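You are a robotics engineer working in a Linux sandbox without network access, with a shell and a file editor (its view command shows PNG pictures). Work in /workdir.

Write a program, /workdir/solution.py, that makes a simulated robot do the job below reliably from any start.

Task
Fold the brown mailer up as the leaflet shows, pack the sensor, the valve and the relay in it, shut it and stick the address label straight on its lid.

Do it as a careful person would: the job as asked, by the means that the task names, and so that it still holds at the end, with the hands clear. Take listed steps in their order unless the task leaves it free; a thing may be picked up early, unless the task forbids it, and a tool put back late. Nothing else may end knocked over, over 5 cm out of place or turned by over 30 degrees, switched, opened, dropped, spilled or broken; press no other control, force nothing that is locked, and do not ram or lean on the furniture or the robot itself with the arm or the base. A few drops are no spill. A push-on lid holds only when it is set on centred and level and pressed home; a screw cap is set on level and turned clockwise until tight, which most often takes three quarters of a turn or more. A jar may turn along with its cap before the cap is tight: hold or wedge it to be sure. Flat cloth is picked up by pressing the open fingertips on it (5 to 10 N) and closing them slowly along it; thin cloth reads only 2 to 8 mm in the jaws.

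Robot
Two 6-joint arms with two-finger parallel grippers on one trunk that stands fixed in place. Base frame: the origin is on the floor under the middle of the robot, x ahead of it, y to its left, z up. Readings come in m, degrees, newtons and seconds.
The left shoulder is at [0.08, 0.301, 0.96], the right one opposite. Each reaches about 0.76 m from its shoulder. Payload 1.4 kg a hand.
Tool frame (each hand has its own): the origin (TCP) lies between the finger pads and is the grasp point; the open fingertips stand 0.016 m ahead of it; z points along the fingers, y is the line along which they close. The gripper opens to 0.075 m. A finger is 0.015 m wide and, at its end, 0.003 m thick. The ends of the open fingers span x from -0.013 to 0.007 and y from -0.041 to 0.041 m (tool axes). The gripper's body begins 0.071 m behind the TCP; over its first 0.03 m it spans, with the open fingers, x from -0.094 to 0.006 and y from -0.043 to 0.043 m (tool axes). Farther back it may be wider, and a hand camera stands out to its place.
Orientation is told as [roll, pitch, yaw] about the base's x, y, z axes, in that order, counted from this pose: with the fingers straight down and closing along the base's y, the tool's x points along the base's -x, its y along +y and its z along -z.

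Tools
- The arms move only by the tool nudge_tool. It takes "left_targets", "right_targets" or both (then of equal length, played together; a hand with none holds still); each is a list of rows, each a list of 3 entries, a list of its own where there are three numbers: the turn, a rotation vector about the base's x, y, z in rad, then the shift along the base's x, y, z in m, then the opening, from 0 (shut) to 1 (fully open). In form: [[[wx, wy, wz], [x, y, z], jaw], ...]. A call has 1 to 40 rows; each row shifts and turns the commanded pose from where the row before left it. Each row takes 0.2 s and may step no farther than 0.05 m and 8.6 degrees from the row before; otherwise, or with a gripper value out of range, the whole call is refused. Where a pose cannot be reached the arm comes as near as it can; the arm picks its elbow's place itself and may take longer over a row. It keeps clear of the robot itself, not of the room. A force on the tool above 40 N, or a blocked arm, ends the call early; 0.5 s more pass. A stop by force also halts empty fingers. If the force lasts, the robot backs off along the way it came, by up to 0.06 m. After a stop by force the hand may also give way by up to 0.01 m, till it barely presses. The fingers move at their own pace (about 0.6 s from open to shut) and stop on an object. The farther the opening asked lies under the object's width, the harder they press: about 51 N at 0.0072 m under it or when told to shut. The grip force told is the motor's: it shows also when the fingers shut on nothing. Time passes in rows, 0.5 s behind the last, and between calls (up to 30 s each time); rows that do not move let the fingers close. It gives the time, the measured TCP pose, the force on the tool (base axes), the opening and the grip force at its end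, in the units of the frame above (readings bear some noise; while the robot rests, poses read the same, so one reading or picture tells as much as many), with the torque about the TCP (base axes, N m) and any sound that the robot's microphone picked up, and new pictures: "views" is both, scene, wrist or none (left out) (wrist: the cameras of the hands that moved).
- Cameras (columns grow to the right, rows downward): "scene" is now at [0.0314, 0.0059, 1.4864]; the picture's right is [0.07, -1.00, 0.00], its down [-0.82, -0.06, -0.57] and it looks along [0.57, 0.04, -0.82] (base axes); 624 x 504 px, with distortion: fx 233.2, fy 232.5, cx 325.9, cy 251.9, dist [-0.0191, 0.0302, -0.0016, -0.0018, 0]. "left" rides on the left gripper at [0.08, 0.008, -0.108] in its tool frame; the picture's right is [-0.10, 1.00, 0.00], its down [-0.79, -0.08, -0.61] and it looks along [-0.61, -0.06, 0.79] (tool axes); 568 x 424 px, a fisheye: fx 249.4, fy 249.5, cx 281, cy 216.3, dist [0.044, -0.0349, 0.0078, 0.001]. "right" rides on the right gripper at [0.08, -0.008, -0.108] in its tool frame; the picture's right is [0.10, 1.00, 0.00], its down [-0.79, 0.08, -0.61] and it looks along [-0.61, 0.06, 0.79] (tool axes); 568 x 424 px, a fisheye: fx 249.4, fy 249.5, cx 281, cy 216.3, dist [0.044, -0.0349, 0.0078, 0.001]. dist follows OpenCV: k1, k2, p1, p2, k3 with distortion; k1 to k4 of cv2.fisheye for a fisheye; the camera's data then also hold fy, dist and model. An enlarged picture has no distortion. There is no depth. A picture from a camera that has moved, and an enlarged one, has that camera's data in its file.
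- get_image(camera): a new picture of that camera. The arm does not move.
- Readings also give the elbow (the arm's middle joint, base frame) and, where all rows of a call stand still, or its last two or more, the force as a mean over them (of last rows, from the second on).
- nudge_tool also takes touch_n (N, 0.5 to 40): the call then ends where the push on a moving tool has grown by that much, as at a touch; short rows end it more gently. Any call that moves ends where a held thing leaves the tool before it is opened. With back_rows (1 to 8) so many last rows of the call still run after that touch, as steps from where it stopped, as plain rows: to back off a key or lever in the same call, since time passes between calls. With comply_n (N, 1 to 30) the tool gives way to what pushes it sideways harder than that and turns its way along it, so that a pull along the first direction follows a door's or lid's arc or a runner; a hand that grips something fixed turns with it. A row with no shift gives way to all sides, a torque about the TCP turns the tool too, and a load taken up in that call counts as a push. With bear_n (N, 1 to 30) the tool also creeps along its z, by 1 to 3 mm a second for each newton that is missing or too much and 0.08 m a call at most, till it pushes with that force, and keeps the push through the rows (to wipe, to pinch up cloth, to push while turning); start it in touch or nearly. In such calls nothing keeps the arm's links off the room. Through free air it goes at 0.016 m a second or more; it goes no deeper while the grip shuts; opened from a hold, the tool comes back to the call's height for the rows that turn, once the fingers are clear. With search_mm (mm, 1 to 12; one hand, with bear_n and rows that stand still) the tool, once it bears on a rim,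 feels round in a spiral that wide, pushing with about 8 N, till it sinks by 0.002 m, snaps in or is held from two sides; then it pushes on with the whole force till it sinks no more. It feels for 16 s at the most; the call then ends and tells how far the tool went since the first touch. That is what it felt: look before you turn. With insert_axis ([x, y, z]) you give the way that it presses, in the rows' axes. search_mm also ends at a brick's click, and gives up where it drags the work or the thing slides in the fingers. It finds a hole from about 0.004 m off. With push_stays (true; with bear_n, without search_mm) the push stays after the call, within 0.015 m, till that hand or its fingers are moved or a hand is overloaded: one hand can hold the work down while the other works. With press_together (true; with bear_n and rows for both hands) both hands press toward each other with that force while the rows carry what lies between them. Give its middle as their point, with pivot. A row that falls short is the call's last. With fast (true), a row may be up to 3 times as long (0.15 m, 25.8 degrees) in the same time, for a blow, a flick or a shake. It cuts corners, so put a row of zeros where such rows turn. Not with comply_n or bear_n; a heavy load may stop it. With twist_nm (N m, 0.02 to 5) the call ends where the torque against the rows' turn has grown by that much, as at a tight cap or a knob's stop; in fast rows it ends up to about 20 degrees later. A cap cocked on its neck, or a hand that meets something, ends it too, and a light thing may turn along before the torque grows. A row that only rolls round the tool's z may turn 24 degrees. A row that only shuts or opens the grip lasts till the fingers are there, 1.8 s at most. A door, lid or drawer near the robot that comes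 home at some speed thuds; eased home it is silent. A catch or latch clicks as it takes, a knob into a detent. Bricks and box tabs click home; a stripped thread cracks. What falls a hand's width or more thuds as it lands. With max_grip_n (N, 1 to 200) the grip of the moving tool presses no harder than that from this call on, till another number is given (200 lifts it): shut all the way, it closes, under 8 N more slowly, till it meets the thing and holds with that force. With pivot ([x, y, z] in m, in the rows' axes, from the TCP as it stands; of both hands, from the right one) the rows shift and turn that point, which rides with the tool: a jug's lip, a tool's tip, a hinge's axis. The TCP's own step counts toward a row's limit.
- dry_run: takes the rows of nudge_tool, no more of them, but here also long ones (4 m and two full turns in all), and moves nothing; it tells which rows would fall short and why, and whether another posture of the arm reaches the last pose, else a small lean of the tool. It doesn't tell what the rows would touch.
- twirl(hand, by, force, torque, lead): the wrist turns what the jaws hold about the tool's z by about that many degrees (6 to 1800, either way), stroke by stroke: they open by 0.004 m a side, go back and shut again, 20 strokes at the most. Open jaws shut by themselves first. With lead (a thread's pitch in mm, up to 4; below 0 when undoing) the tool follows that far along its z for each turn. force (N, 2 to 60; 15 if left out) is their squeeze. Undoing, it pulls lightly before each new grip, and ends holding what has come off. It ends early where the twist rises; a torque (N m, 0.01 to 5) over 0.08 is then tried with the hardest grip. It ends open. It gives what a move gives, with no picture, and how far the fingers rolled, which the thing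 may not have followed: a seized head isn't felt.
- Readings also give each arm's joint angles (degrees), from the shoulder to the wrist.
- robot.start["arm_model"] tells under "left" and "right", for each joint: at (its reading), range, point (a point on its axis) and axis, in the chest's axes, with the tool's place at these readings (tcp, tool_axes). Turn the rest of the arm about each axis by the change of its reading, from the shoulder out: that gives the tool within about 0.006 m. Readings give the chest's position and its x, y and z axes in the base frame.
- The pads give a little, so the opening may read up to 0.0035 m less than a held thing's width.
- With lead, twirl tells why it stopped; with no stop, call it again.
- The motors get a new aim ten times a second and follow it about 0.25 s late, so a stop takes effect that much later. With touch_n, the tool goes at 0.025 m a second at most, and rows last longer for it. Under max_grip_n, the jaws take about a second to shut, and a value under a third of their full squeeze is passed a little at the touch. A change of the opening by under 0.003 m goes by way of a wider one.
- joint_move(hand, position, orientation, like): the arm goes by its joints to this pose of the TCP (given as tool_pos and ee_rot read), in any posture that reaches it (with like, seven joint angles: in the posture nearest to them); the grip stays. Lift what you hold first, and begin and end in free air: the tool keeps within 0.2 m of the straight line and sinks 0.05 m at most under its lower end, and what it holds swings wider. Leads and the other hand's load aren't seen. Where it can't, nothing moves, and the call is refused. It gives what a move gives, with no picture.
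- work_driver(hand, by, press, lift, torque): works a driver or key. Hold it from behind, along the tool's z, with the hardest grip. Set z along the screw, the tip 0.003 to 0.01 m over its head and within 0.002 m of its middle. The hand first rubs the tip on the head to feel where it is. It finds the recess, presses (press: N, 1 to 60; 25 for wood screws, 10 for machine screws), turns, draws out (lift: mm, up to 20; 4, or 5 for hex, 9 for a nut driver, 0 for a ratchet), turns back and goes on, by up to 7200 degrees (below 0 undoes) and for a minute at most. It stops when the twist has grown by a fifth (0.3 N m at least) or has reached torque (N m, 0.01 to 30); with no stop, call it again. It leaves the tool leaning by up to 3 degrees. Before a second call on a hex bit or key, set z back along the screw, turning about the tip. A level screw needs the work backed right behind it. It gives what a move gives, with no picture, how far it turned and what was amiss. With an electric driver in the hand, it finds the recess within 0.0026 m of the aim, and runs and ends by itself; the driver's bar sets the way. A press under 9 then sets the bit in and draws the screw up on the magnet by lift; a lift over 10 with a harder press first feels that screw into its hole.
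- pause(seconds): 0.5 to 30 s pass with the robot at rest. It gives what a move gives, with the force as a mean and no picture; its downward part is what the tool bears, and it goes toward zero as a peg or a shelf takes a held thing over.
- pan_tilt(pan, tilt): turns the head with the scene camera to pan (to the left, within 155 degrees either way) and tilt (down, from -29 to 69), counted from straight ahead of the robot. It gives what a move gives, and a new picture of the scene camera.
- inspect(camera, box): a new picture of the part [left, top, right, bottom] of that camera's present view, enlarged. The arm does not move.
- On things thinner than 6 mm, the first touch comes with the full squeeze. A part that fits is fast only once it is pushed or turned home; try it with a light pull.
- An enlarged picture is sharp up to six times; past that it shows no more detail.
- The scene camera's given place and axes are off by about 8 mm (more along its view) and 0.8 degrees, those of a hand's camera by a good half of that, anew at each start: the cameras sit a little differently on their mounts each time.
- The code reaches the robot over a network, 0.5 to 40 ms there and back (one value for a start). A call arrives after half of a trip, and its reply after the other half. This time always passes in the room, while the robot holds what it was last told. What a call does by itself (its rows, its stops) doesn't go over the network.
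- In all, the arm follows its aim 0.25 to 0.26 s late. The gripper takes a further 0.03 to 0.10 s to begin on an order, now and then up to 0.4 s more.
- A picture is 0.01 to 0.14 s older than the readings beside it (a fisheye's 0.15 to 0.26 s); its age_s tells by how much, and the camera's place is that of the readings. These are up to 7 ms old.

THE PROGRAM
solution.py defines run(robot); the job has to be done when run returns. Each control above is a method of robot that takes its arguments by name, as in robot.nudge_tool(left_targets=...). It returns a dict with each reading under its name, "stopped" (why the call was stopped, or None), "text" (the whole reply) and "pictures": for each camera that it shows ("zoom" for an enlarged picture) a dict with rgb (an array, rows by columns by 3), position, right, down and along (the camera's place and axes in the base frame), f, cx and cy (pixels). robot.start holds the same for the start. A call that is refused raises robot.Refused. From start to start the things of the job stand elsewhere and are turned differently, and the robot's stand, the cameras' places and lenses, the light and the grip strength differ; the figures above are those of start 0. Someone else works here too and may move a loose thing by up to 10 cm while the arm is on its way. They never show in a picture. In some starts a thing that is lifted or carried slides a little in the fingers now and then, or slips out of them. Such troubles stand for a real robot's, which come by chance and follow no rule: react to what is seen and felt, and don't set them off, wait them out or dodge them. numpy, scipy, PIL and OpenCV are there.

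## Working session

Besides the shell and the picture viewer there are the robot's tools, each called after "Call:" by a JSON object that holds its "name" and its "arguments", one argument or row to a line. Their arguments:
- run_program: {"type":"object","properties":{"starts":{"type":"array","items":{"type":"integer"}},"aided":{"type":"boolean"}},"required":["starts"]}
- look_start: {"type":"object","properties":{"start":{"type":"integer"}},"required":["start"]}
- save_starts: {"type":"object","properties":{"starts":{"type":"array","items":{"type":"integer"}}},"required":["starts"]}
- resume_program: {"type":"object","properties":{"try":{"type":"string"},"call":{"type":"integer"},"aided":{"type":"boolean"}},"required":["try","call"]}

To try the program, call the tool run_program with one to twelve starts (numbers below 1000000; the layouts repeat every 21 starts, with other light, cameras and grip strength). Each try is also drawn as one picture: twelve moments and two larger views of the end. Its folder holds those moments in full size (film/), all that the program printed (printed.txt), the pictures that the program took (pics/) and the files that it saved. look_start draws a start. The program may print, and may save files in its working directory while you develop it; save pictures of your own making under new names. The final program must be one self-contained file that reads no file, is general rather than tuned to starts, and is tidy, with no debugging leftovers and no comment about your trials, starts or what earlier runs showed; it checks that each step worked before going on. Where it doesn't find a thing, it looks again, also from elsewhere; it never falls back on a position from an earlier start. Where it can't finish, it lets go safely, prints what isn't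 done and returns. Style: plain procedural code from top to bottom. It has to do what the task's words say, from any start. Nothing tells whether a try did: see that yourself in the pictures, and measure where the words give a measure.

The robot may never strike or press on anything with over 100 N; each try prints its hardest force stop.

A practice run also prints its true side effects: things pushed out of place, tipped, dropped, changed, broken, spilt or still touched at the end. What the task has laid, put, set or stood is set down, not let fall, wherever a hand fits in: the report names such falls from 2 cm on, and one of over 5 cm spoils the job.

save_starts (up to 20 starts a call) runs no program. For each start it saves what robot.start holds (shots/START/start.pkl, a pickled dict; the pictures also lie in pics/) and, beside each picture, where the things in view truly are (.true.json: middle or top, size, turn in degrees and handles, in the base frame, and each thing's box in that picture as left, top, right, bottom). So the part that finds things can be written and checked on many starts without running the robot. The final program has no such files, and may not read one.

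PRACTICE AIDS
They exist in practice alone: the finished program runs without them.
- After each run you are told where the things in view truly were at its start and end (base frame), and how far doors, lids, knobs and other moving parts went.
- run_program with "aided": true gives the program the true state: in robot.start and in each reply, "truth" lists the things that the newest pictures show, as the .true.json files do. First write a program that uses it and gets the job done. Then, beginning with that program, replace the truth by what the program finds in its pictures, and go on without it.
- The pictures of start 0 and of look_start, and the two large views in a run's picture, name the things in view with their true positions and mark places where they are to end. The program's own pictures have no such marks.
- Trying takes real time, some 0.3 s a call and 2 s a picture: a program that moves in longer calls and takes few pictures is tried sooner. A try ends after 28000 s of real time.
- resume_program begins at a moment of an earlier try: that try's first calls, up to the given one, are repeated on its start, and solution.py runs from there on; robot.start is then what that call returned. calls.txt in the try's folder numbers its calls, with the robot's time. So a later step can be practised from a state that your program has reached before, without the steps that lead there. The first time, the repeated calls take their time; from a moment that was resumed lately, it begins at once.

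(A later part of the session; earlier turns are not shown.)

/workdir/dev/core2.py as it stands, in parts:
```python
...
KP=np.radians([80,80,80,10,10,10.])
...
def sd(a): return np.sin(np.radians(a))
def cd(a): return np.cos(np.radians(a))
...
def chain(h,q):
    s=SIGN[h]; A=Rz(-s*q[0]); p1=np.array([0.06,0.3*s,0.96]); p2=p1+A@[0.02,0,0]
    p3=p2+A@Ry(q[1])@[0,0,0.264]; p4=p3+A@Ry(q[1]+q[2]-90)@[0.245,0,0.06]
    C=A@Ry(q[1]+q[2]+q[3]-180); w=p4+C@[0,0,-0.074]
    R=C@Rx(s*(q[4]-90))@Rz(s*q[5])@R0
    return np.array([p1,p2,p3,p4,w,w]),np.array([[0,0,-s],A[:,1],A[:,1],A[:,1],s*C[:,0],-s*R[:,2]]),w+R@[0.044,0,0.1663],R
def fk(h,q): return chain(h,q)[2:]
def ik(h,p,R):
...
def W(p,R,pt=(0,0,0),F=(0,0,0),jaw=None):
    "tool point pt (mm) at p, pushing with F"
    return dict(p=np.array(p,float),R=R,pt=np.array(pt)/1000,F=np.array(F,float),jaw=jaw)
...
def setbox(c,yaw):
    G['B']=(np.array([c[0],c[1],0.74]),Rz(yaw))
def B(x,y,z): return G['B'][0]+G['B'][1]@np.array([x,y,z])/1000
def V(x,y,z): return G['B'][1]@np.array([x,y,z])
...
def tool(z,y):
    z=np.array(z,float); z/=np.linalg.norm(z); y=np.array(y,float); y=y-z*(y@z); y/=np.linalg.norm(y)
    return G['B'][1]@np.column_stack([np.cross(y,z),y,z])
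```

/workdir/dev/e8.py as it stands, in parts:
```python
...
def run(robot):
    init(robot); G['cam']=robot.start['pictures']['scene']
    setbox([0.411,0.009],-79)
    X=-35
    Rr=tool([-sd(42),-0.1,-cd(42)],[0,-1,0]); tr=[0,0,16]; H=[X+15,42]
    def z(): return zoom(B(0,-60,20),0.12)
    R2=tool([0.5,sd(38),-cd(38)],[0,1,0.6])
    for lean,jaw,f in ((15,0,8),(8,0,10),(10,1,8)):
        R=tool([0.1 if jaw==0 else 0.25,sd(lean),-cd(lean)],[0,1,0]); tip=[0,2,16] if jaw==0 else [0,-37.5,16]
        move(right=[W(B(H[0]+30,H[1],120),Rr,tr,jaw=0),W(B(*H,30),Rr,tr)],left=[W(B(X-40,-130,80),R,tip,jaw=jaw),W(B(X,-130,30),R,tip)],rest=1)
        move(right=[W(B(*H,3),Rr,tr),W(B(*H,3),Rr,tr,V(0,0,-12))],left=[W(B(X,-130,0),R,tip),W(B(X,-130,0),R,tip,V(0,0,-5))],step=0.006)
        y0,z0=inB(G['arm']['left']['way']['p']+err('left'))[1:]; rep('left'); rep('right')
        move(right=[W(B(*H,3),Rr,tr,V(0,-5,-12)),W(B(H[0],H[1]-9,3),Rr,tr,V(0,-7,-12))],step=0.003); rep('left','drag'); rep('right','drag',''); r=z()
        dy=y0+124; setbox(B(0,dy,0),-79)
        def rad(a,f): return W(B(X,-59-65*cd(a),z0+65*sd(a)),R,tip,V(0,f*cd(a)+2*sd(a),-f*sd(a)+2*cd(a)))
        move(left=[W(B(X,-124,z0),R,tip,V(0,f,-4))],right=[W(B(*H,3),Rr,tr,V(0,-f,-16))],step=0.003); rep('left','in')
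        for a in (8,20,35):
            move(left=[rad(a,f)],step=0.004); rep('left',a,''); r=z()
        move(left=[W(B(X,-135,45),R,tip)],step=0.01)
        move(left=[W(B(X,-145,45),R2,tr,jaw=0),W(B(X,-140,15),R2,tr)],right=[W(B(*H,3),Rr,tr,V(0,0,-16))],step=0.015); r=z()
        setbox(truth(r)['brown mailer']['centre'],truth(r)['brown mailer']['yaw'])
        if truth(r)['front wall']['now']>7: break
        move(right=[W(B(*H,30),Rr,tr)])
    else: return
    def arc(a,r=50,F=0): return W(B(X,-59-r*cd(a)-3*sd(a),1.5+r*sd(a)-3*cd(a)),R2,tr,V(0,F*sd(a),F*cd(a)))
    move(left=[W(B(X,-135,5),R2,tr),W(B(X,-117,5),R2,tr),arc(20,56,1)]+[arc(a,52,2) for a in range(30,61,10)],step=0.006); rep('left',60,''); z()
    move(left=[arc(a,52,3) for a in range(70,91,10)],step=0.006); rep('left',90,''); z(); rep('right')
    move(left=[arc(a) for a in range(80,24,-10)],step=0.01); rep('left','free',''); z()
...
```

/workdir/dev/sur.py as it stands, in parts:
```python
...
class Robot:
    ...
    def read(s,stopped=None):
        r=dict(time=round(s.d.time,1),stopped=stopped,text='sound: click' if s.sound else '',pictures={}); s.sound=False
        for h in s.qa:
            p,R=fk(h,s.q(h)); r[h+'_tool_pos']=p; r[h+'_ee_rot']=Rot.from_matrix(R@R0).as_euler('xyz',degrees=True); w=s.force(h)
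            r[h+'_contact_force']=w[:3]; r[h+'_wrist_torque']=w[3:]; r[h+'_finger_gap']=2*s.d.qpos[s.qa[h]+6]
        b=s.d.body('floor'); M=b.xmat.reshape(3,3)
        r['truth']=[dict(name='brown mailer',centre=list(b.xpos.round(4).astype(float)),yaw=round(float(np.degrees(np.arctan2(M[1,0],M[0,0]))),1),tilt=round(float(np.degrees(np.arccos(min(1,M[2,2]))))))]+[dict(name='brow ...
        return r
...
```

Call:
{"name": "run_program", "arguments": {
  "starts": [1],
  "aided": true
}}

```text
start 1: the program crashed; ended at 12 s after 5 calls; force stops 0; side effects: parcel is still touched; parcel front is still touched; picture: runs/022_start1/film.png
truly, at the start (base frame, m): brown mailer middle [0.411, 0.009, 0.741], turned -79.0 degrees; sensor middle [0.532, 0.277, 0.748], turned 169.0 degrees; brown mailer inside top [0.415, 0.01, 0.743], turned -79.0 degrees; valve middle [0.412, 0.402, 0.749], turned -170.0 degrees; relay middle [0.496, 0.401, 0.75], turned -95.0 degrees; address label middle [0.513, -0.358, 0.815], turned -112.0 degrees; brown mailer left inner wall middle [0.375, 0.203, 0.741], turned to 0.0 degrees (shut 90.0, open 0.0); brown mailer left wall top middle [0.381, 0.168, 0.741], turned to 0.0 degrees (shut 90.0, open 0.0); brown mailer left outer wall middle [0.388, 0.133, 0.741], turned to -0.0 degrees (shut 90.0, open 0.0); brown mailer left front ear middle [0.301, 0.107, 0.741], turned to -0.0 degrees (shut 90.0, open 0.0); brown mailer left back ear middle [0.478, 0.14, 0.741], turned to 0.0 degrees (shut 90.0, open 0.0); label feeder middle [0.548, -0.372, 0.777], turned -112.0 degrees; brown mailer left lid wing middle [0.57, 0.147, 0.741], turned to 0.0 degrees (shut 90.0, open 0.0); brown mailer front wall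 middle [0.321, -0.008, 0.741], turned to 0.0 degrees (shut 90.0, open 0.0); brown mailer right inner wall middle [0.447, -0.185, 0.741], turned to 0.0 degrees (shut 90.0, open 0.0); brown mailer back wall middle [0.501, 0.026, 0.741], turned to -0.0 degrees (shut 90.0, open 0.0)
truly, at the end (base frame, m): brown mailer middle [0.408, 0.008, 0.741], turned -79.0 degrees; sensor middle [0.532, 0.277, 0.748], turned 169.0 degrees; brown mailer inside top [0.412, 0.009, 0.743], turned -79.0 degrees; valve middle [0.412, 0.402, 0.749], turned -170.0 degrees; relay middle [0.496, 0.401, 0.75], turned -95.0 degrees; address label middle [0.513, -0.358, 0.815], turned -112.0 degrees; brown mailer front wall middle [0.319, -0.009, 0.742], turned to 0.0 degrees (shut 90.0, open 0.0); brown mailer back wall middle [0.498, 0.025, 0.742], turned to 0.1 degrees (shut 90.0, open 0.0); brown mailer left front ear middle [0.298, 0.106, 0.742], turned to 0.0 degrees (shut 90.0, open 0.0); brown mailer left back ear middle [0.475, 0.139, 0.742], turned to 0.0 degrees (shut 90.0, open 0.0); brown mailer left outer wall middle [0.385, 0.132, 0.742], turned to 0.2 degrees (shut 90.0, open 0.0); brown mailer right back ear middle [0.518, -0.089, 0.742], turned to 0.0 degrees (shut 90.0, open 0.0); brown mailer lid middle [0.586, 0.042, 0.742], turned to -0.1 degrees (shut 90.0, open 0.0); brown mailer right outer wall middle [0.431, -0.116, 0.742], turned to 0.0 degrees (shut 90.0, open 0.0); brown mailer right front ear middle [0.341, -0.123, 0.742], turned to -0.0 degrees (shut 90.0, open 0.0); brown mailer left wall top middle [0.378, 0.167, 0.742], turned to -0.0 degrees (shut 90.0, open 0.0)
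truly, parts that move: brown mailer left inner wall turns from 90 (shut) to 0 (open) degrees: 0 at the start, 0 to 0 on the way, 0 at the end; brown mailer left wall top turns from 90 (shut) to 0 (open) degrees: 0 at the start, 0 to 0 on the way, -0 at the end; brown mailer left outer wall turns from 90 (shut) to 0 (open) degrees: -0 at the start, -0 to 0.2 on the way, 0.2 at the end; brown mailer left front ear turns from 90 (shut) to 0 (open) degrees: -0 at the start, -0 to -0 on the way, 0 at the end; brown mailer left back ear turns from 90 (shut) to 0 (open) degrees: 0 at the start, 0 to 0 on the way, 0 at the end; brown mailer left lid wing turns from 90 (shut) to 0 (open) degrees: 0 at the start, 0 to 0 on the way, 0 at the end; brown mailer front wall turns from 90 (shut) to 0 (open) degrees: 0 at the start, 0 to 0.1 on the way, 0 at the end; brown mailer right inner wall turns from 90 (shut) to 0 (open) degrees: 0 at the start, 0 to 0 on the way, 0 at the end
 l at [ -40.2 -131.7   -2.7] err [-5.2 -1.7 -2.7] F [-0.2  0.1  6. ] t 8.1
 r at [-18.6  39.3   5.3] err [ 1.4 -2.7  2.3] F [ 2.2 -0.1 16.5] t 8.1
drag l at [ -40.2 -131.8   -2.7] err [-5.2 -1.8 -2.7] F [ 0.  -0.4  6.4] t 9.8
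drag r at [-17.3  30.5   4.6] err [ 2.7 -2.5  1.6] F [ 0.9  7.1 13.1] t 9.8    {} [([0.4, -3.1, 1.0], -79.0, 0)]
  ! stopped in row 4 (right hand): the arm was blocked (hand on something outside); the commanded pose is now the measured one ['stops so far: 1', 'stopped in row 4 (right hand): the arm was blocked (hand on something outside); the commanded pose is now the measured one']
Traceback (most recent call last):
  File "solution.py", line 115, in run
    move(left=[W(B(X,-124,z0),R,tip,V(0,f,-4))],right=[W(B(*H,3),Rr,tr,V(0,-f,-16))],step=0.003); rep('left','in')
    ~~~~^^^^^^^^^^^^^^^^^^^^^^^^^^^^^^^^^^^^^^^^^^^^^^^^^^^^^^^^^^^^^^^^^^^^^^^^^^^^^^^^^^^^^^^^
  File "solution.py", line 73, in move
    if r['stopped']: raise RuntimeError('stopped')
                     ^^^^^^^^^^^^^^^^^^^^^^^^^^^^^
RuntimeError: stopped
```

```bash
cd /workdir; cut -c1-190 runs/022_start1/printed.txt | head -30
```

```text
 l at [ -40.2 -131.7   -2.7] err [-5.2 -1.7 -2.7] F [-0.2  0.1  6. ] t 8.1
 r at [-18.6  39.3   5.3] err [ 1.4 -2.7  2.3] F [ 2.2 -0.1 16.5] t 8.1
drag l at [ -40.2 -131.8   -2.7] err [-5.2 -1.8 -2.7] F [ 0.  -0.4  6.4] t 9.8
drag r at [-17.3  30.5   4.6] err [ 2.7 -2.5  1.6] F [ 0.9  7.1 13.1] t 9.8    {} [([0.4, -3.1, 1.0], -79.0, 0)]
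  ! stopped in row 4 (right hand): the arm was blocked (hand on something outside); the commanded pose is now the measured one ['stops so far: 1', 'stopped in row 4 (right hand): the arm was
Traceback (most recent call last):
  File "solution.py", line 115, in run
    move(left=[W(B(X,-124,z0),R,tip,V(0,f,-4))],right=[W(B(*H,3),Rr,tr,V(0,-f,-16))],step=0.003); rep('left','in')
    ~~~~^^^^^^^^^^^^^^^^^^^^^^^^^^^^^^^^^^^^^^^^^^^^^^^^^^^^^^^^^^^^^^^^^^^^^^^^^^^^^^^^^^^^^^^^
  File "solution.py", line 73, in move
    if r['stopped']: raise RuntimeError('stopped')
                     ^^^^^^^^^^^^^^^^^^^^^^^^^^^^^
RuntimeError: stopped
```

```bash
cd /workdir; cat > scratch/t.py <<'E'
exec(open('/workdir/dev/core2.py').read())
setbox([0.411,0.009],-79)
def f(h,p,R,F):
    q=ik(h,p-R@[0,0,0.016],R); P,ax,p0,R0_=chain(h,q); dq=np.cross(ax,p-P)@F/KP; c=fk(h,q+dq)
    print(h,F.round(1),'dq',dq.round(1),'dp %.0f'%(1000*np.linalg.norm(c[0]-p0)),'dang %.1f'%np.degrees(Rot.from_matrix(c[1]@R0_.T).magnitude()))
Rr=tool([-sd(42),-0.1,-cd(42)],[0,-1,0])
for F in((0,0,-18),(0,-7,-12),(0,-8,-16),(0,0,-12)): f('right',B(-20,42,3),Rr,V(*F))
R=tool([0.1,sd(15),-cd(15)],[0,1,0])
for F in((0,9,-2),(0,8,-4)): f('left',B(-35,-124,0),R,V(*F))
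R=tool([0,0,-1],[0,1,0]); f('right',B(-20,42,3),R,V(0,0,-18))
E
python3 scratch/t.py; grep -h "blocked" runs/*/printed.txt | cut -c1-200; cat runs/022_start1/calls.txt | cut -c1-300
```

```text
right [  0.   0. -18.] dq [ 0.   6.3  3.3  2.7  9.1 -0.3] dp 96 dang 15.1
right [ -6.9  -1.3 -12. ] dq [ 1.3  5.2  3.8 10.7  3.2  1.5] dp 105 dang 21.0
right [ -7.9  -1.5 -16. ] dq [ 1.5  6.7  4.8 12.6  4.8  1.7] dp 130 dang 25.7
right [  0.   0. -12.] dq [ 0.   4.2  2.2  1.8  6.1 -0.2] dp 64 dang 10.1
left [ 8.8  1.7 -2. ] dq [-2.   0.  -0.7 -4.2  7.8 -2.1] dp 41 dang 9.3
left [ 7.9  1.5 -4. ] dq [-1.8  0.5 -0.3 -3.7  6.3 -1.7] dp 32 dang 7.3
right [  0.   0. -18.] dq [0.  6.3 3.3 2.  4.1 0. ] dp 87 dang 12.3
  ! stopped in row 4 (right hand): the arm was blocked (hand on something outside); the commanded pose is now the measured one ['stops so far: 1', 'stopped in row 4 (right hand): the arm was blocked (
1 5.6 s nudge_tool
2 8.1 s nudge_tool
3 9.8 s nudge_tool
4 9.8 s inspect
5 11.6 s nudge_tool
```

```bash
cd /workdir
python3 - <<'E'
s=open('dev/e8.py').read()
s=s.replace("V(0,-5,-12)),W(B(H[0],H[1]-9,3),Rr,tr,V(0,-7,-12))","V(0,-4,-10)),W(B(H[0],H[1]-18,3),Rr,tr,V(0,-4,-10))").replace("V(0,0,-12))],left","V(0,0,-10))],left")
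s=s.replace("V(0,-f,-16)","V(0,-4,-13)").replace("V(0,0,-16)","V(0,-2,-13)").replace("((15,0,8),(8,0,10),(10,1,8))","((15,0,8),(8,0,8),(10,1,8))")
open('dev/e8.py','w').write(s)
E
cat dev/core2.py dev/e8.py > solution.py
```

```text
(no output)
```

Call:
{"name": "run_program", "arguments": {
  "starts": [1],
  "aided": true
}}

```text
start 1: the program ran to its end; ended at 53 s after 45 calls; force stops 0; side effects: parcel front is still touched; picture: runs/023_start1/film.png
truly, at the start (base frame, m): brown mailer middle [0.411, 0.009, 0.741], turned -79.0 degrees; sensor middle [0.532, 0.277, 0.748], turned 169.0 degrees; brown mailer inside top [0.415, 0.01, 0.743], turned -79.0 degrees; valve middle [0.412, 0.402, 0.749], turned -170.0 degrees; relay middle [0.496, 0.401, 0.75], turned -95.0 degrees; address label middle [0.513, -0.358, 0.815], turned -112.0 degrees; brown mailer left inner wall middle [0.375, 0.203, 0.741], turned to 0.0 degrees (shut 90.0, open 0.0); brown mailer left wall top middle [0.381, 0.168, 0.741], turned to 0.0 degrees (shut 90.0, open 0.0); brown mailer left outer wall middle [0.388, 0.133, 0.741], turned to -0.0 degrees (shut 90.0, open 0.0); brown mailer left front ear middle [0.301, 0.107, 0.741], turned to -0.0 degrees (shut 90.0, open 0.0); brown mailer left back ear middle [0.478, 0.14, 0.741], turned to 0.0 degrees (shut 90.0, open 0.0); label feeder middle [0.548, -0.372, 0.777], turned -112.0 degrees; brown mailer left lid wing middle [0.57, 0.147, 0.741], turned to 0.0 degrees (shut 90.0, open 0.0); brown mailer front wall middle [0.321, -0.008, 0.741], turned to 0.0 degrees (shut 90.0, open 0.0); brown mailer right inner wall middle [0.447, -0.185, 0.741], turned to 0.0 degrees (shut 90.0, open 0.0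); brown mailer back wall middle [0.501, 0.026, 0.741], turned to -0.0 degrees (shut 90.0, open 0.0)
truly, at the end (base frame, m): brown mailer middle [0.36, -0.003, 0.742], turned -76.0 degrees; sensor middle [0.532, 0.277, 0.748], turned 169.0 degrees; brown mailer inside top [0.364, -0.002, 0.743], turned -76.0 degrees; valve middle [0.412, 0.402, 0.749], turned -170.0 degrees; relay middle [0.496, 0.401, 0.75], turned -95.0 degrees; address label middle [0.513, -0.358, 0.815], turned -112.0 degrees; brown mailer front wall middle [0.272, -0.026, 0.742], turned to -0.2 degrees (shut 90.0, open 0.0); brown mailer left front ear middle [0.244, 0.087, 0.742], turned to 0.6 degrees (shut 90.0, open 0.0); brown mailer back wall middle [0.449, 0.02, 0.742], turned to -0.0 degrees (shut 90.0, open 0.0); brown mailer lid middle [0.536, 0.042, 0.742], turned to -0.0 degrees (shut 90.0, open 0.0); brown mailer left outer wall middle [0.329, 0.119, 0.742], turned to 0.2 degrees (shut 90.0, open 0.0); brown mailer left back ear middle [0.419, 0.132, 0.742], turned to 0.2 degrees (shut 90.0, open 0.0); brown mailer right back ear middle [0.477, -0.093, 0.742], turned to 0.0 degrees (shut 90.0, open 0.0); brown mailer left wall top middle [0.32, 0.153, 0.742], turned to -0.0 degrees (shut 90.0, open 0.0); brown mailer left lid wing middle [0.51, 0.145, 0.742], turned to 0.1 degrees (shut 90.0, open 0.0); brown mailer right lid wing middle [0.563, -0.061, 0.742], turned to 0.0 degrees (shut 90.0, open 0.0)
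truly, parts that move: brown mailer left inner wall turns from 90 (shut) to 0 (open) degrees: 0 at the start, 0 to 0 on the way, 0 at the end; brown mailer left wall top turns from 90 (shut) to 0 (open) degrees: 0 at the start, 0 to 0 on the way, -0 at the end; brown mailer left outer wall turns from 90 (shut) to 0 (open) degrees: -0 at the start, -0 to 0.2 on the way, 0.2 at the end; brown mailer left front ear turns from 90 (shut) to 0 (open) degrees: -0 at the start, -0 to 0.6 on the way, 0.6 at the end; brown mailer left back ear turns from 90 (shut) to 0 (open) degrees: 0 at the start, 0 to 0.2 on the way, 0.2 at the end; brown mailer left lid wing turns from 90 (shut) to 0 (open) degrees: 0 at the start, 0 to 0.1 on the way, 0.1 at the end; brown mailer front wall turns from 90 (shut) to 0 (open) degrees: 0 at the start, -0.2 to 0.1 on the way, -0.2 at the end; brown mailer right inner wall turns from 90 (shut) to 0 (open) degrees: 0 at the start, 0 to 0 on the way, 0 at the end
   9.7 16.7] F [-0.8 -0.  -1.5] t 29.4
  ! None ['left hand out of reach, approached as far as the arm can: row 1 (row 1: the arm would meet the other arm; short by 0.008 m and 1.0 degrees)']
8 l at [ -30.9 -114.    50.9] err [4.1 9.4 8.1] F [ 0.5 -0.5 -1.6] t 30.1    {} [([1.4, 9.1, 1.0], -79.0, 0)]
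20 l at [ -30.5 -113.7   51.2] err [ 4.5  6.3 -4.8] F [-0.7 -0.5 -1.3] t 31.4    {} [([1.4, 9.1, 1.0], -79.0, 0)]
35 l at [ -30.2 -113.7   51.4] err [  4.8  -1.4 -19.6] F [-0.2  0.9 -2.1] t 32.9    {} [([1.4, 9.1, 1.0], -79.0, 0)]
  ! None ["left hand out of reach, approached as far as the arm can: row 3 (row 3: the arm would meet the robot's body; short by 0.002 m and 5.0 degrees)"]
    {} [([1.4, 9.1, 1.0], -79.0, 0)]
  ! None ['right hand out of reach, approached as far as the arm can: row 8 (row 8: the arm would meet the other arm; short by 0.018 m and 0.0 degrees)']
 l at [ -46.  -170.4   48.8] err [-11.  -40.4  48.8] F [-0.  1.  1.] t 41.7
 r at [ 9.9 22.8  7.7] err [ 29.9 -19.2   4.7] F [-0.6  0.1  2.6] t 41.7
  ! None ['right hand out of reach, approached as far as the arm can: row 8 (row 8: the arm would meet the other arm; short by 0.003 m and 0.0 degrees)']
drag l at [ -46.3 -170.8   48.5] err [-11.3 -40.8  48.5] F [0.7 0.3 1. ] t 43.9
drag r at [12.6 -3.2  8.8] err [ 32.6 -27.2   5.8] F [-0.1  5.   2.8] t 43.9    {} [([1.5, -18.6, 1.0], -79.0, 0)]
  ! None ['left hand out of reach, approached as far as the arm can: row 1 (row 1: the arm would meet the other arm; short by 0.011 m and 1.0 degrees)', 'right hand out of reach, approached as far as the arm can: row 1 (row 1: the arm would meet the other arm; short by 0.003 m and 0.0 degrees)']
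in l at [ -46.6 -124.4   48.7] err [-11.6  -0.4  -0.1] F [-0.2 -0.1  0.7] t 44.6
  ! None ['left hand out of reach, approached as far as the arm can: row 1 (row 1: the arm would meet the other arm; short by 0.02 m and 2.0 degrees)']
8 l at [ -46.6 -124.4   48.7] err [-11.6  -1.1  -9.2] F [-0.5 -0.4  0.2] t 45.3    {} [([1.5, 27.8, 1.0], -79.0, 0)]
20 l at [ -47.  -124.6   48.9] err [-12.   -4.5 -22.1] F [-0.7 -0.7  1. ] t 46.6    {} [([1.5, 27.8, 1.0], -79.0, 0)]
35 l at [ -47.  -124.6   48.8] err [-12.  -12.3 -37.3] F [-0.5 -0.2  0.1] t 48.2    {} [([1.5, 27.8, 1.0], -79.0, 0)]
  ! None ["left hand out of reach, approached as far as the arm can: row 1 (row 1: the arm would meet the robot's body; short by 0.011 m and 5.0 degrees)"]
    {'left front ear': 0.6, 'right front ear': 0.9} [([0.2, 10.7, 2.0], -76.0, 0)]
```

```bash
cd /workdir && ls && ls dev runs && head -c 5000 runs/023_start1/printed.txt
```

```text
dev
pics
runs
scratch
shots
solution.py
start0
dev:
core0.py
core1.py
core2.py
e1.py
e2.py
e3.py
e4.py
e5.py
e6.py
e7.py
e8.py
e9.py
fit1.py
go.py
guard.py
handview.py
kin.py
mont.py
rect.py
sur.py
tops.py

runs:
002_start0
003_start1
004_start1
005_start1
006_start1
007_start1
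008_start1
009_start1
010_start1
011_start0
011_start1
012_start1
013_start1
014_start1
015_start1
016_start1
017_start1
018_start1
019_start1
020_start1
021_start1
022_start1
023_start1
 l at [ -39.8 -130.9   -2.7] err [-4.8 -0.9 -2.7] F [-0.4  0.1  6.3] t 8.1
 r at [-19.   39.4   5.7] err [ 1.  -2.6  2.7] F [ 2.1 -1.  13.8] t 8.1
drag l at [ -39.8 -131.    -2.8] err [-4.8 -1.  -2.8] F [-0.2 -0.5  6.6] t 10.2
drag r at [-18.7  33.8   6. ] err [1.3 9.8 3. ] F [ 0.8  6.3 10. ] t 10.2    {} [([0.6, -2.2, 1.0], -79.0, 0)]
in l at [ -37.6 -113.3   -2.6] err [-2.6 10.7  0.1] F [-0.9 -5.3  5.2] t 11.5
8 l at [-28.6 -83.8  23.7] err [ 6.4 39.6 17.4] F [-0.4  0.2 -0.3] t 12.6    {} [([0.6, 4.7, 1.0], -79.0, 0)]
20 l at [-30.6 -81.   31.7] err [ 4.4 39.  12.1] F [-0.3 -0.6 -1.7] t 14.0    {} [([0.6, 4.7, 1.0], -79.0, 0)]
35 l at [-34.4 -79.1  39. ] err [ 0.6 33.1  4.4] F [ 0.4 -0.6 -2.1] t 15.5    {} [([0.6, 4.7, 1.0], -79.0, 0)]
  ! None ["left hand out of reach, approached as far as the arm can: row 6 (row 6: the arm would meet the robot's body; short by 0.014 m and 4.0 degrees)"]
    {} [([0.6, 4.7, 1.0], -79.0, 0)]
 l at [ -37.  -136.4   33.7] err [-2.  -6.4 33.7] F [0.3 0.8 1.2] t 25.5
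 r at [-18.6  40.7   6. ] err [ 1.4 -1.3  3. ] F [ 0.5 -1.  13.6] t 25.5
drag l at [ -37.1 -136.7   33.5] err [-2.1 -6.7 33.5] F [ 0.1 -0.1  1.6] t 27.6
drag r at [-18.1  34.8   6. ] err [ 1.9 10.8  3. ] F [0.  6.3 9.9] t 27.6    {} [([1.4, -3.3, 1.0], -79.0, 0)]
  ! None ['left hand out of reach, approached as far as the arm can: row 6 (row 6: the arm would meet the other arm; short by 0.003 m and 1.0 degrees)']
in l at [ -31.  -114.3   50.4] err [ 4.   9.7 16.7] F [-0.8 -0.  -1.5] t 29.4
  ! None ['left hand out of reach, approached as far as the arm can: row 1 (row 1: the arm would meet the other arm; short by 0.008 m and 1.0 degrees)']
8 l at [ -30.9 -114.    50.9] err [4.1 9.4 8.1] F [ 0.5 -0.5 -1.6] t 30.1    {} [([1.4, 9.1, 1.0], -79.0, 0)]
20 l at [ -30.5 -113.7   51.2] err [ 4.5  6.3 -4.8] F [-0.7 -0.5 -1.3] t 31.4    {} [([1.4, 9.1, 1.0], -79.0, 0)]
35 l at [ -30.2 -113.7   51.4] err [  4.8  -1.4 -19.6] F [-0.2  0.9 -2.1] t 32.9    {} [([1.4, 9.1, 1.0], -79.0, 0)]
  ! None ["left hand out of reach, approached as far as the arm can: row 3 (row 3: the arm would meet the robot's body; short by 0.002 m and 5.0 degrees)"]
    {} [([1.4, 9.1, 1.0], -79.0, 0)]
  ! None ['right hand out of reach, approached as far as the arm can: row 8 (row 8: the arm would meet the other arm; short by 0.018 m and 0.0 degrees)']
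 l at [ -46.  -170.4   48.8] err [-11.  -40.4  48.8] F [-0.  1.  1.] t 41.7
 r at [ 9.9 22.8  7.7] err [ 29.9 -19.2   4.7] F [-0.6  0.1  2.6] t 41.7
  ! None ['right hand out of reach, approached as far as the arm can: row 8 (row 8: the arm would meet the other arm; short by 0.003 m and 0.0 degrees)']
drag l at [ -46.3 -170.8   48.5] err [-11.3 -40.8  48.5] F [0.7 0.3 1. ] t 43.9
drag r at [12.6 -3.2  8.8] err [ 32.6 -27.2   5.8] F [-0.1  5.   2.8] t 43.9    {} [([1.5, -18.6, 1.0], -79.0, 0)]
  ! None ['left hand out of reach, approached as far as the arm can: row 1 (row 1: the arm would meet the other arm; short by 0.011 m and 1.0 degrees)', 'right hand out of reach, approached as far as the arm can: row 1 (row 1: the arm would meet the other arm; short by 0.003 m and 0.0 degrees)']
in l at [ -46.6 -124.4   48.7] err [-11.6  -0.4  -0.1] F [-0.2 -0.1  0.7] t 44.6
  ! None ['left hand out of reach, approached as far as the arm can: row 1 (row 1: the arm would meet the other arm; short by 0.02 m and 2.0 degrees)']
8 l at [ -46.6 -124.4   48.7] err [-11.6  -1.1  -9.2] F [-0.5 -0.4  0.2] t 45.3    {} [([1.5, 27.8, 1.0], -79.0, 0)]
20 l at [ -47.  -124.6   48.9] err [-12.   -4.5 -22.1] F [-0.7 -0.7  1. ] t 46.6    {} [([1.5, 27.8, 1.0], -79.0, 0)]
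35 l at [ -47.  -124.6   48.8] err [-12.  -12.3 -37.3] F [-0.5 -0.2  0.1] t 48.2    {} [([1.5, 27.8, 1.0], -79.0, 0)]
  ! None ["left hand out of reach, approached as far as the arm can: row 1 (row 1: the arm would meet the robot's body; short by 0.011 m and 5.0 degrees)"]
    {'left front ear': 0.6, 'right front ear': 0.9} [([0.2, 10.7, 2.0], -76.0, 0)]
```

```bash
cd /workdir && cat dev/core2.py
```

```text
import numpy as np, json, time, pickle
import cv2
from scipy.spatial.transform import Rotation as Rot
np.set_printoptions(precision=4,suppress=True,linewidth=200)
R0=np.diag([-1.,1,-1])
G={}
SIGN={'left':1,'right':-1}
KP=np.radians([80,80,80,10,10,10.])
BAND=np.array([0.35,1.15,0.9,0.85,0.65,0.62])
LO=np.array([-148,-88,15,-88,2,-118.]); HI=np.array([173,118,175,88,178,118.])
def rv(w): return Rot.from_rotvec(w).as_matrix()
def sd(a): return np.sin(np.radians(a))
def cd(a): return np.cos(np.radians(a))
def Rx(a): c,s=cd(a),sd(a); return np.array([[1,0,0],[0,c,-s],[0,s,c]])
def Ry(a): c,s=cd(a),sd(a); return np.array([[c,0,s],[0,1,0],[-s,0,c]])
def Rz(a): c,s=cd(a),sd(a); return np.array([[c,-s,0],[s,c,0],[0,0,1]])
def chain(h,q):
    s=SIGN[h]; A=Rz(-s*q[0]); p1=np.array([0.06,0.3*s,0.96]); p2=p1+A@[0.02,0,0]
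    p3=p2+A@Ry(q[1])@[0,0,0.264]; p4=p3+A@Ry(q[1]+q[2]-90)@[0.245,0,0.06]
    C=A@Ry(q[1]+q[2]+q[3]-180); w=p4+C@[0,0,-0.074]
    R=C@Rx(s*(q[4]-90))@Rz(s*q[5])@R0
    return np.array([p1,p2,p3,p4,w,w]),np.array([[0,0,-s],A[:,1],A[:,1],A[:,1],s*C[:,0],-s*R[:,2]]),w+R@[0.044,0,0.1663],R
def fk(h,q): return chain(h,q)[2:]
def ik(h,p,R):
    s=SIGN[h]; w=p-R@[0.044,0,0.1663]-[0.06,0.3*s,0.96]
    yaw=np.degrees(np.arctan2(w[1],w[0]))
    b,a,c=Rot.from_matrix(Rz(-yaw)@R@R0).as_euler('YXZ',degrees=True)
    v=Rz(-yaw)@w-[0.02,0,0]-Ry(b)@[0,0,-0.074]
    d=np.hypot(v[0],v[2]); L=np.hypot(0.245,0.06)
    e=np.degrees(np.arccos(np.clip((d*d-0.264**2-L*L)/(2*0.264*L),-1,1)))
    q2=np.degrees(np.arctan2(v[0],v[2])-np.arctan2(L*sd(e),0.264+L*cd(e)))
    q3=e+np.degrees(np.arctan2(0.06,0.245))
    return np.array([-s*yaw,q2,q3,b+180-q2-q3,s*a+90,s*c])
def meas(h):
    r=G['r']; return np.array(r[h+'_tool_pos']), Rot.from_euler('xyz',r[h+'_ee_rot'],degrees=True).as_matrix()@R0
def joints(h): return ik(h,*meas(h))
def init(robot):
    G['robot']=robot; G['r']=robot.start
    G['arm']={h:dict(cmd=meas(h),q=joints(h),lead=np.zeros(6),bias=np.zeros(6),jaw=min(1,robot.start[h+'_finger_gap']/0.075),way=W(*meas(h))) for h in SIGN}
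def W(p,R,pt=(0,0,0),F=(0,0,0),jaw=None):
    "tool point pt (mm) at p, pushing with F"
    return dict(p=np.array(p,float),R=R,pt=np.array(pt)/1000,F=np.array(F,float),jaw=jaw)
def sample(h,ways,step,n=None):
    a=G['arm'][h]['way']; out=[]
    for b in ways:
        pa=a['p']+a['R']@(b['pt']-a['pt']); w=Rot.from_matrix(b['R']@a['R'].T).as_rotvec()
        k=n or int(max(np.linalg.norm(b['p']-pa)/step,np.linalg.norm(w)/min(0.1,step*10),np.linalg.norm(b['F']-a['F'])/2.5))+1
        for t in np.arange(1,k+1)/k:
            out.append(dict(p=pa+(b['p']-pa)*t,R=rv(w*t)@a['R'],pt=b['pt'],F=a['F']+(b['F']-a['F'])*t,jaw=b['jaw']))
        a=b
    return out
def rows_for(h,ways):
    A=G['arm'][h]; rows=[]
    for w in ways:
        q=ik(h,w['p']-w['R']@w['pt'],w['R'])
        if (q<LO).any() or (q>HI).any(): print('  LIMIT',h,q.round(0))
        A['lead']=np.clip(A['lead']+8*(q-A['q']),-BAND,BAND); A['q']=q
        P,ax,_,_=chain(h,q); A['load']=np.cross(ax,w['p']-P)@w['F']/KP
        c=fk(h,q+A['lead']+A['bias']+A['load'])
        if w['jaw'] is not None: A['jaw']=w['jaw']
        d=c[0]-A['cmd'][0]; t=Rot.from_matrix(c[1]@A['cmd'][1].T).as_rotvec()
        k=int(max(np.linalg.norm(d)/0.049,np.linalg.norm(t)/0.149))+1
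        rows+=[[list(t/k),list(d/k),A['jaw']]]*k; A['cmd']=c; A['way']=w
    return rows
def move(step=0.03,n=None,rest=0,free=False,kw={},**hands):
    S={h:sample(h,w,step,n) for h,w in hands.items()}
    rows={h:rows_for(h,S[h]) for h in S}; N=max(len(x) for x in rows.values())+rest
    for h in rows: rows[h]+=[[[0,0,0],[0,0,0],G['arm'][h]['jaw']]]*(N-len(rows[h]))
    for i in range(0,N,40):
        G['r']=r=G['robot'].nudge_tool(**{h+'_targets':rows[h][i:i+40] for h in rows},**kw); G['calls']=G.get('calls',0)+1
        ex=[l for l in r['text'].split('\n') if l and not l.startswith(('left_','right_','time','chest','head','left joints','right joints'))]
        if ex or r['stopped']: print('  !',r['stopped'],ex)
        if r['stopped']: raise RuntimeError('stopped')
    if free:
        for h in rows:
            A=G['arm'][h]; A['bias']=np.clip(A['bias']+0.8*(A['q']-joints(h)),-0.8,0.8)
    return r
def err(h):
    w=G['arm'][h]['way']; p,R=meas(h); return p+R@w['pt']-w['p']
def rep(h,tag='',end='\n'):
    w=G['arm'][h]['way']; print(tag,h[0],'at',inB(w['p']+err(h)),'err',(G['B'][1].T@err(h)*1000).round(1),'F',(G['B'][1].T@G['r'][h+'_contact_force']).round(1),'t',G['r']['time'],end=end)
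def truth(r):
    return {t['name'].replace('brown mailer ',''):t for t in r.get('truth',[])}
def angles(r):
    T=truth(r); print('   ',{k:v['now'] for k,v in T.items() if 'now' in v and abs(v['now'])>0.5},[(inB(np.array(T[k]['centre'])).tolist(),T[k]['yaw'],T[k]['tilt']) for k in T if k=='brown mailer'])
def zoom(p,half=0.15,cam='scene'):
    if G.get('sur'): r=G['robot'].inspect(); angles(r); return r
    c=G['cam']; q=np.array(p)-c['position']; z=q@c['along']
    u=c['cx']+c['f']*q@c['right']/z; v=c['cy']+c['f']*q@c['down']/z; s=c['f']*half/z
    r=G['robot'].inspect(camera='scene',box=[int(u-s),int(v-s*0.8),int(u+s),int(v+s*0.8)]); angles(r); return r
def setbox(c,yaw):
    G['B']=(np.array([c[0],c[1],0.74]),Rz(yaw))
def B(x,y,z): return G['B'][0]+G['B'][1]@np.array([x,y,z])/1000
def V(x,y,z): return G['B'][1]@np.array([x,y,z])
def inB(p): return (G['B'][1].T@(p-G['B'][0])*1000).round(1)
def tool(z,y):
    z=np.array(z,float); z/=np.linalg.norm(z); y=np.array(y,float); y=y-z*(y@z); y/=np.linalg.norm(y)
    return G['B'][1]@np.column_stack([np.cross(y,z),y,z])
```

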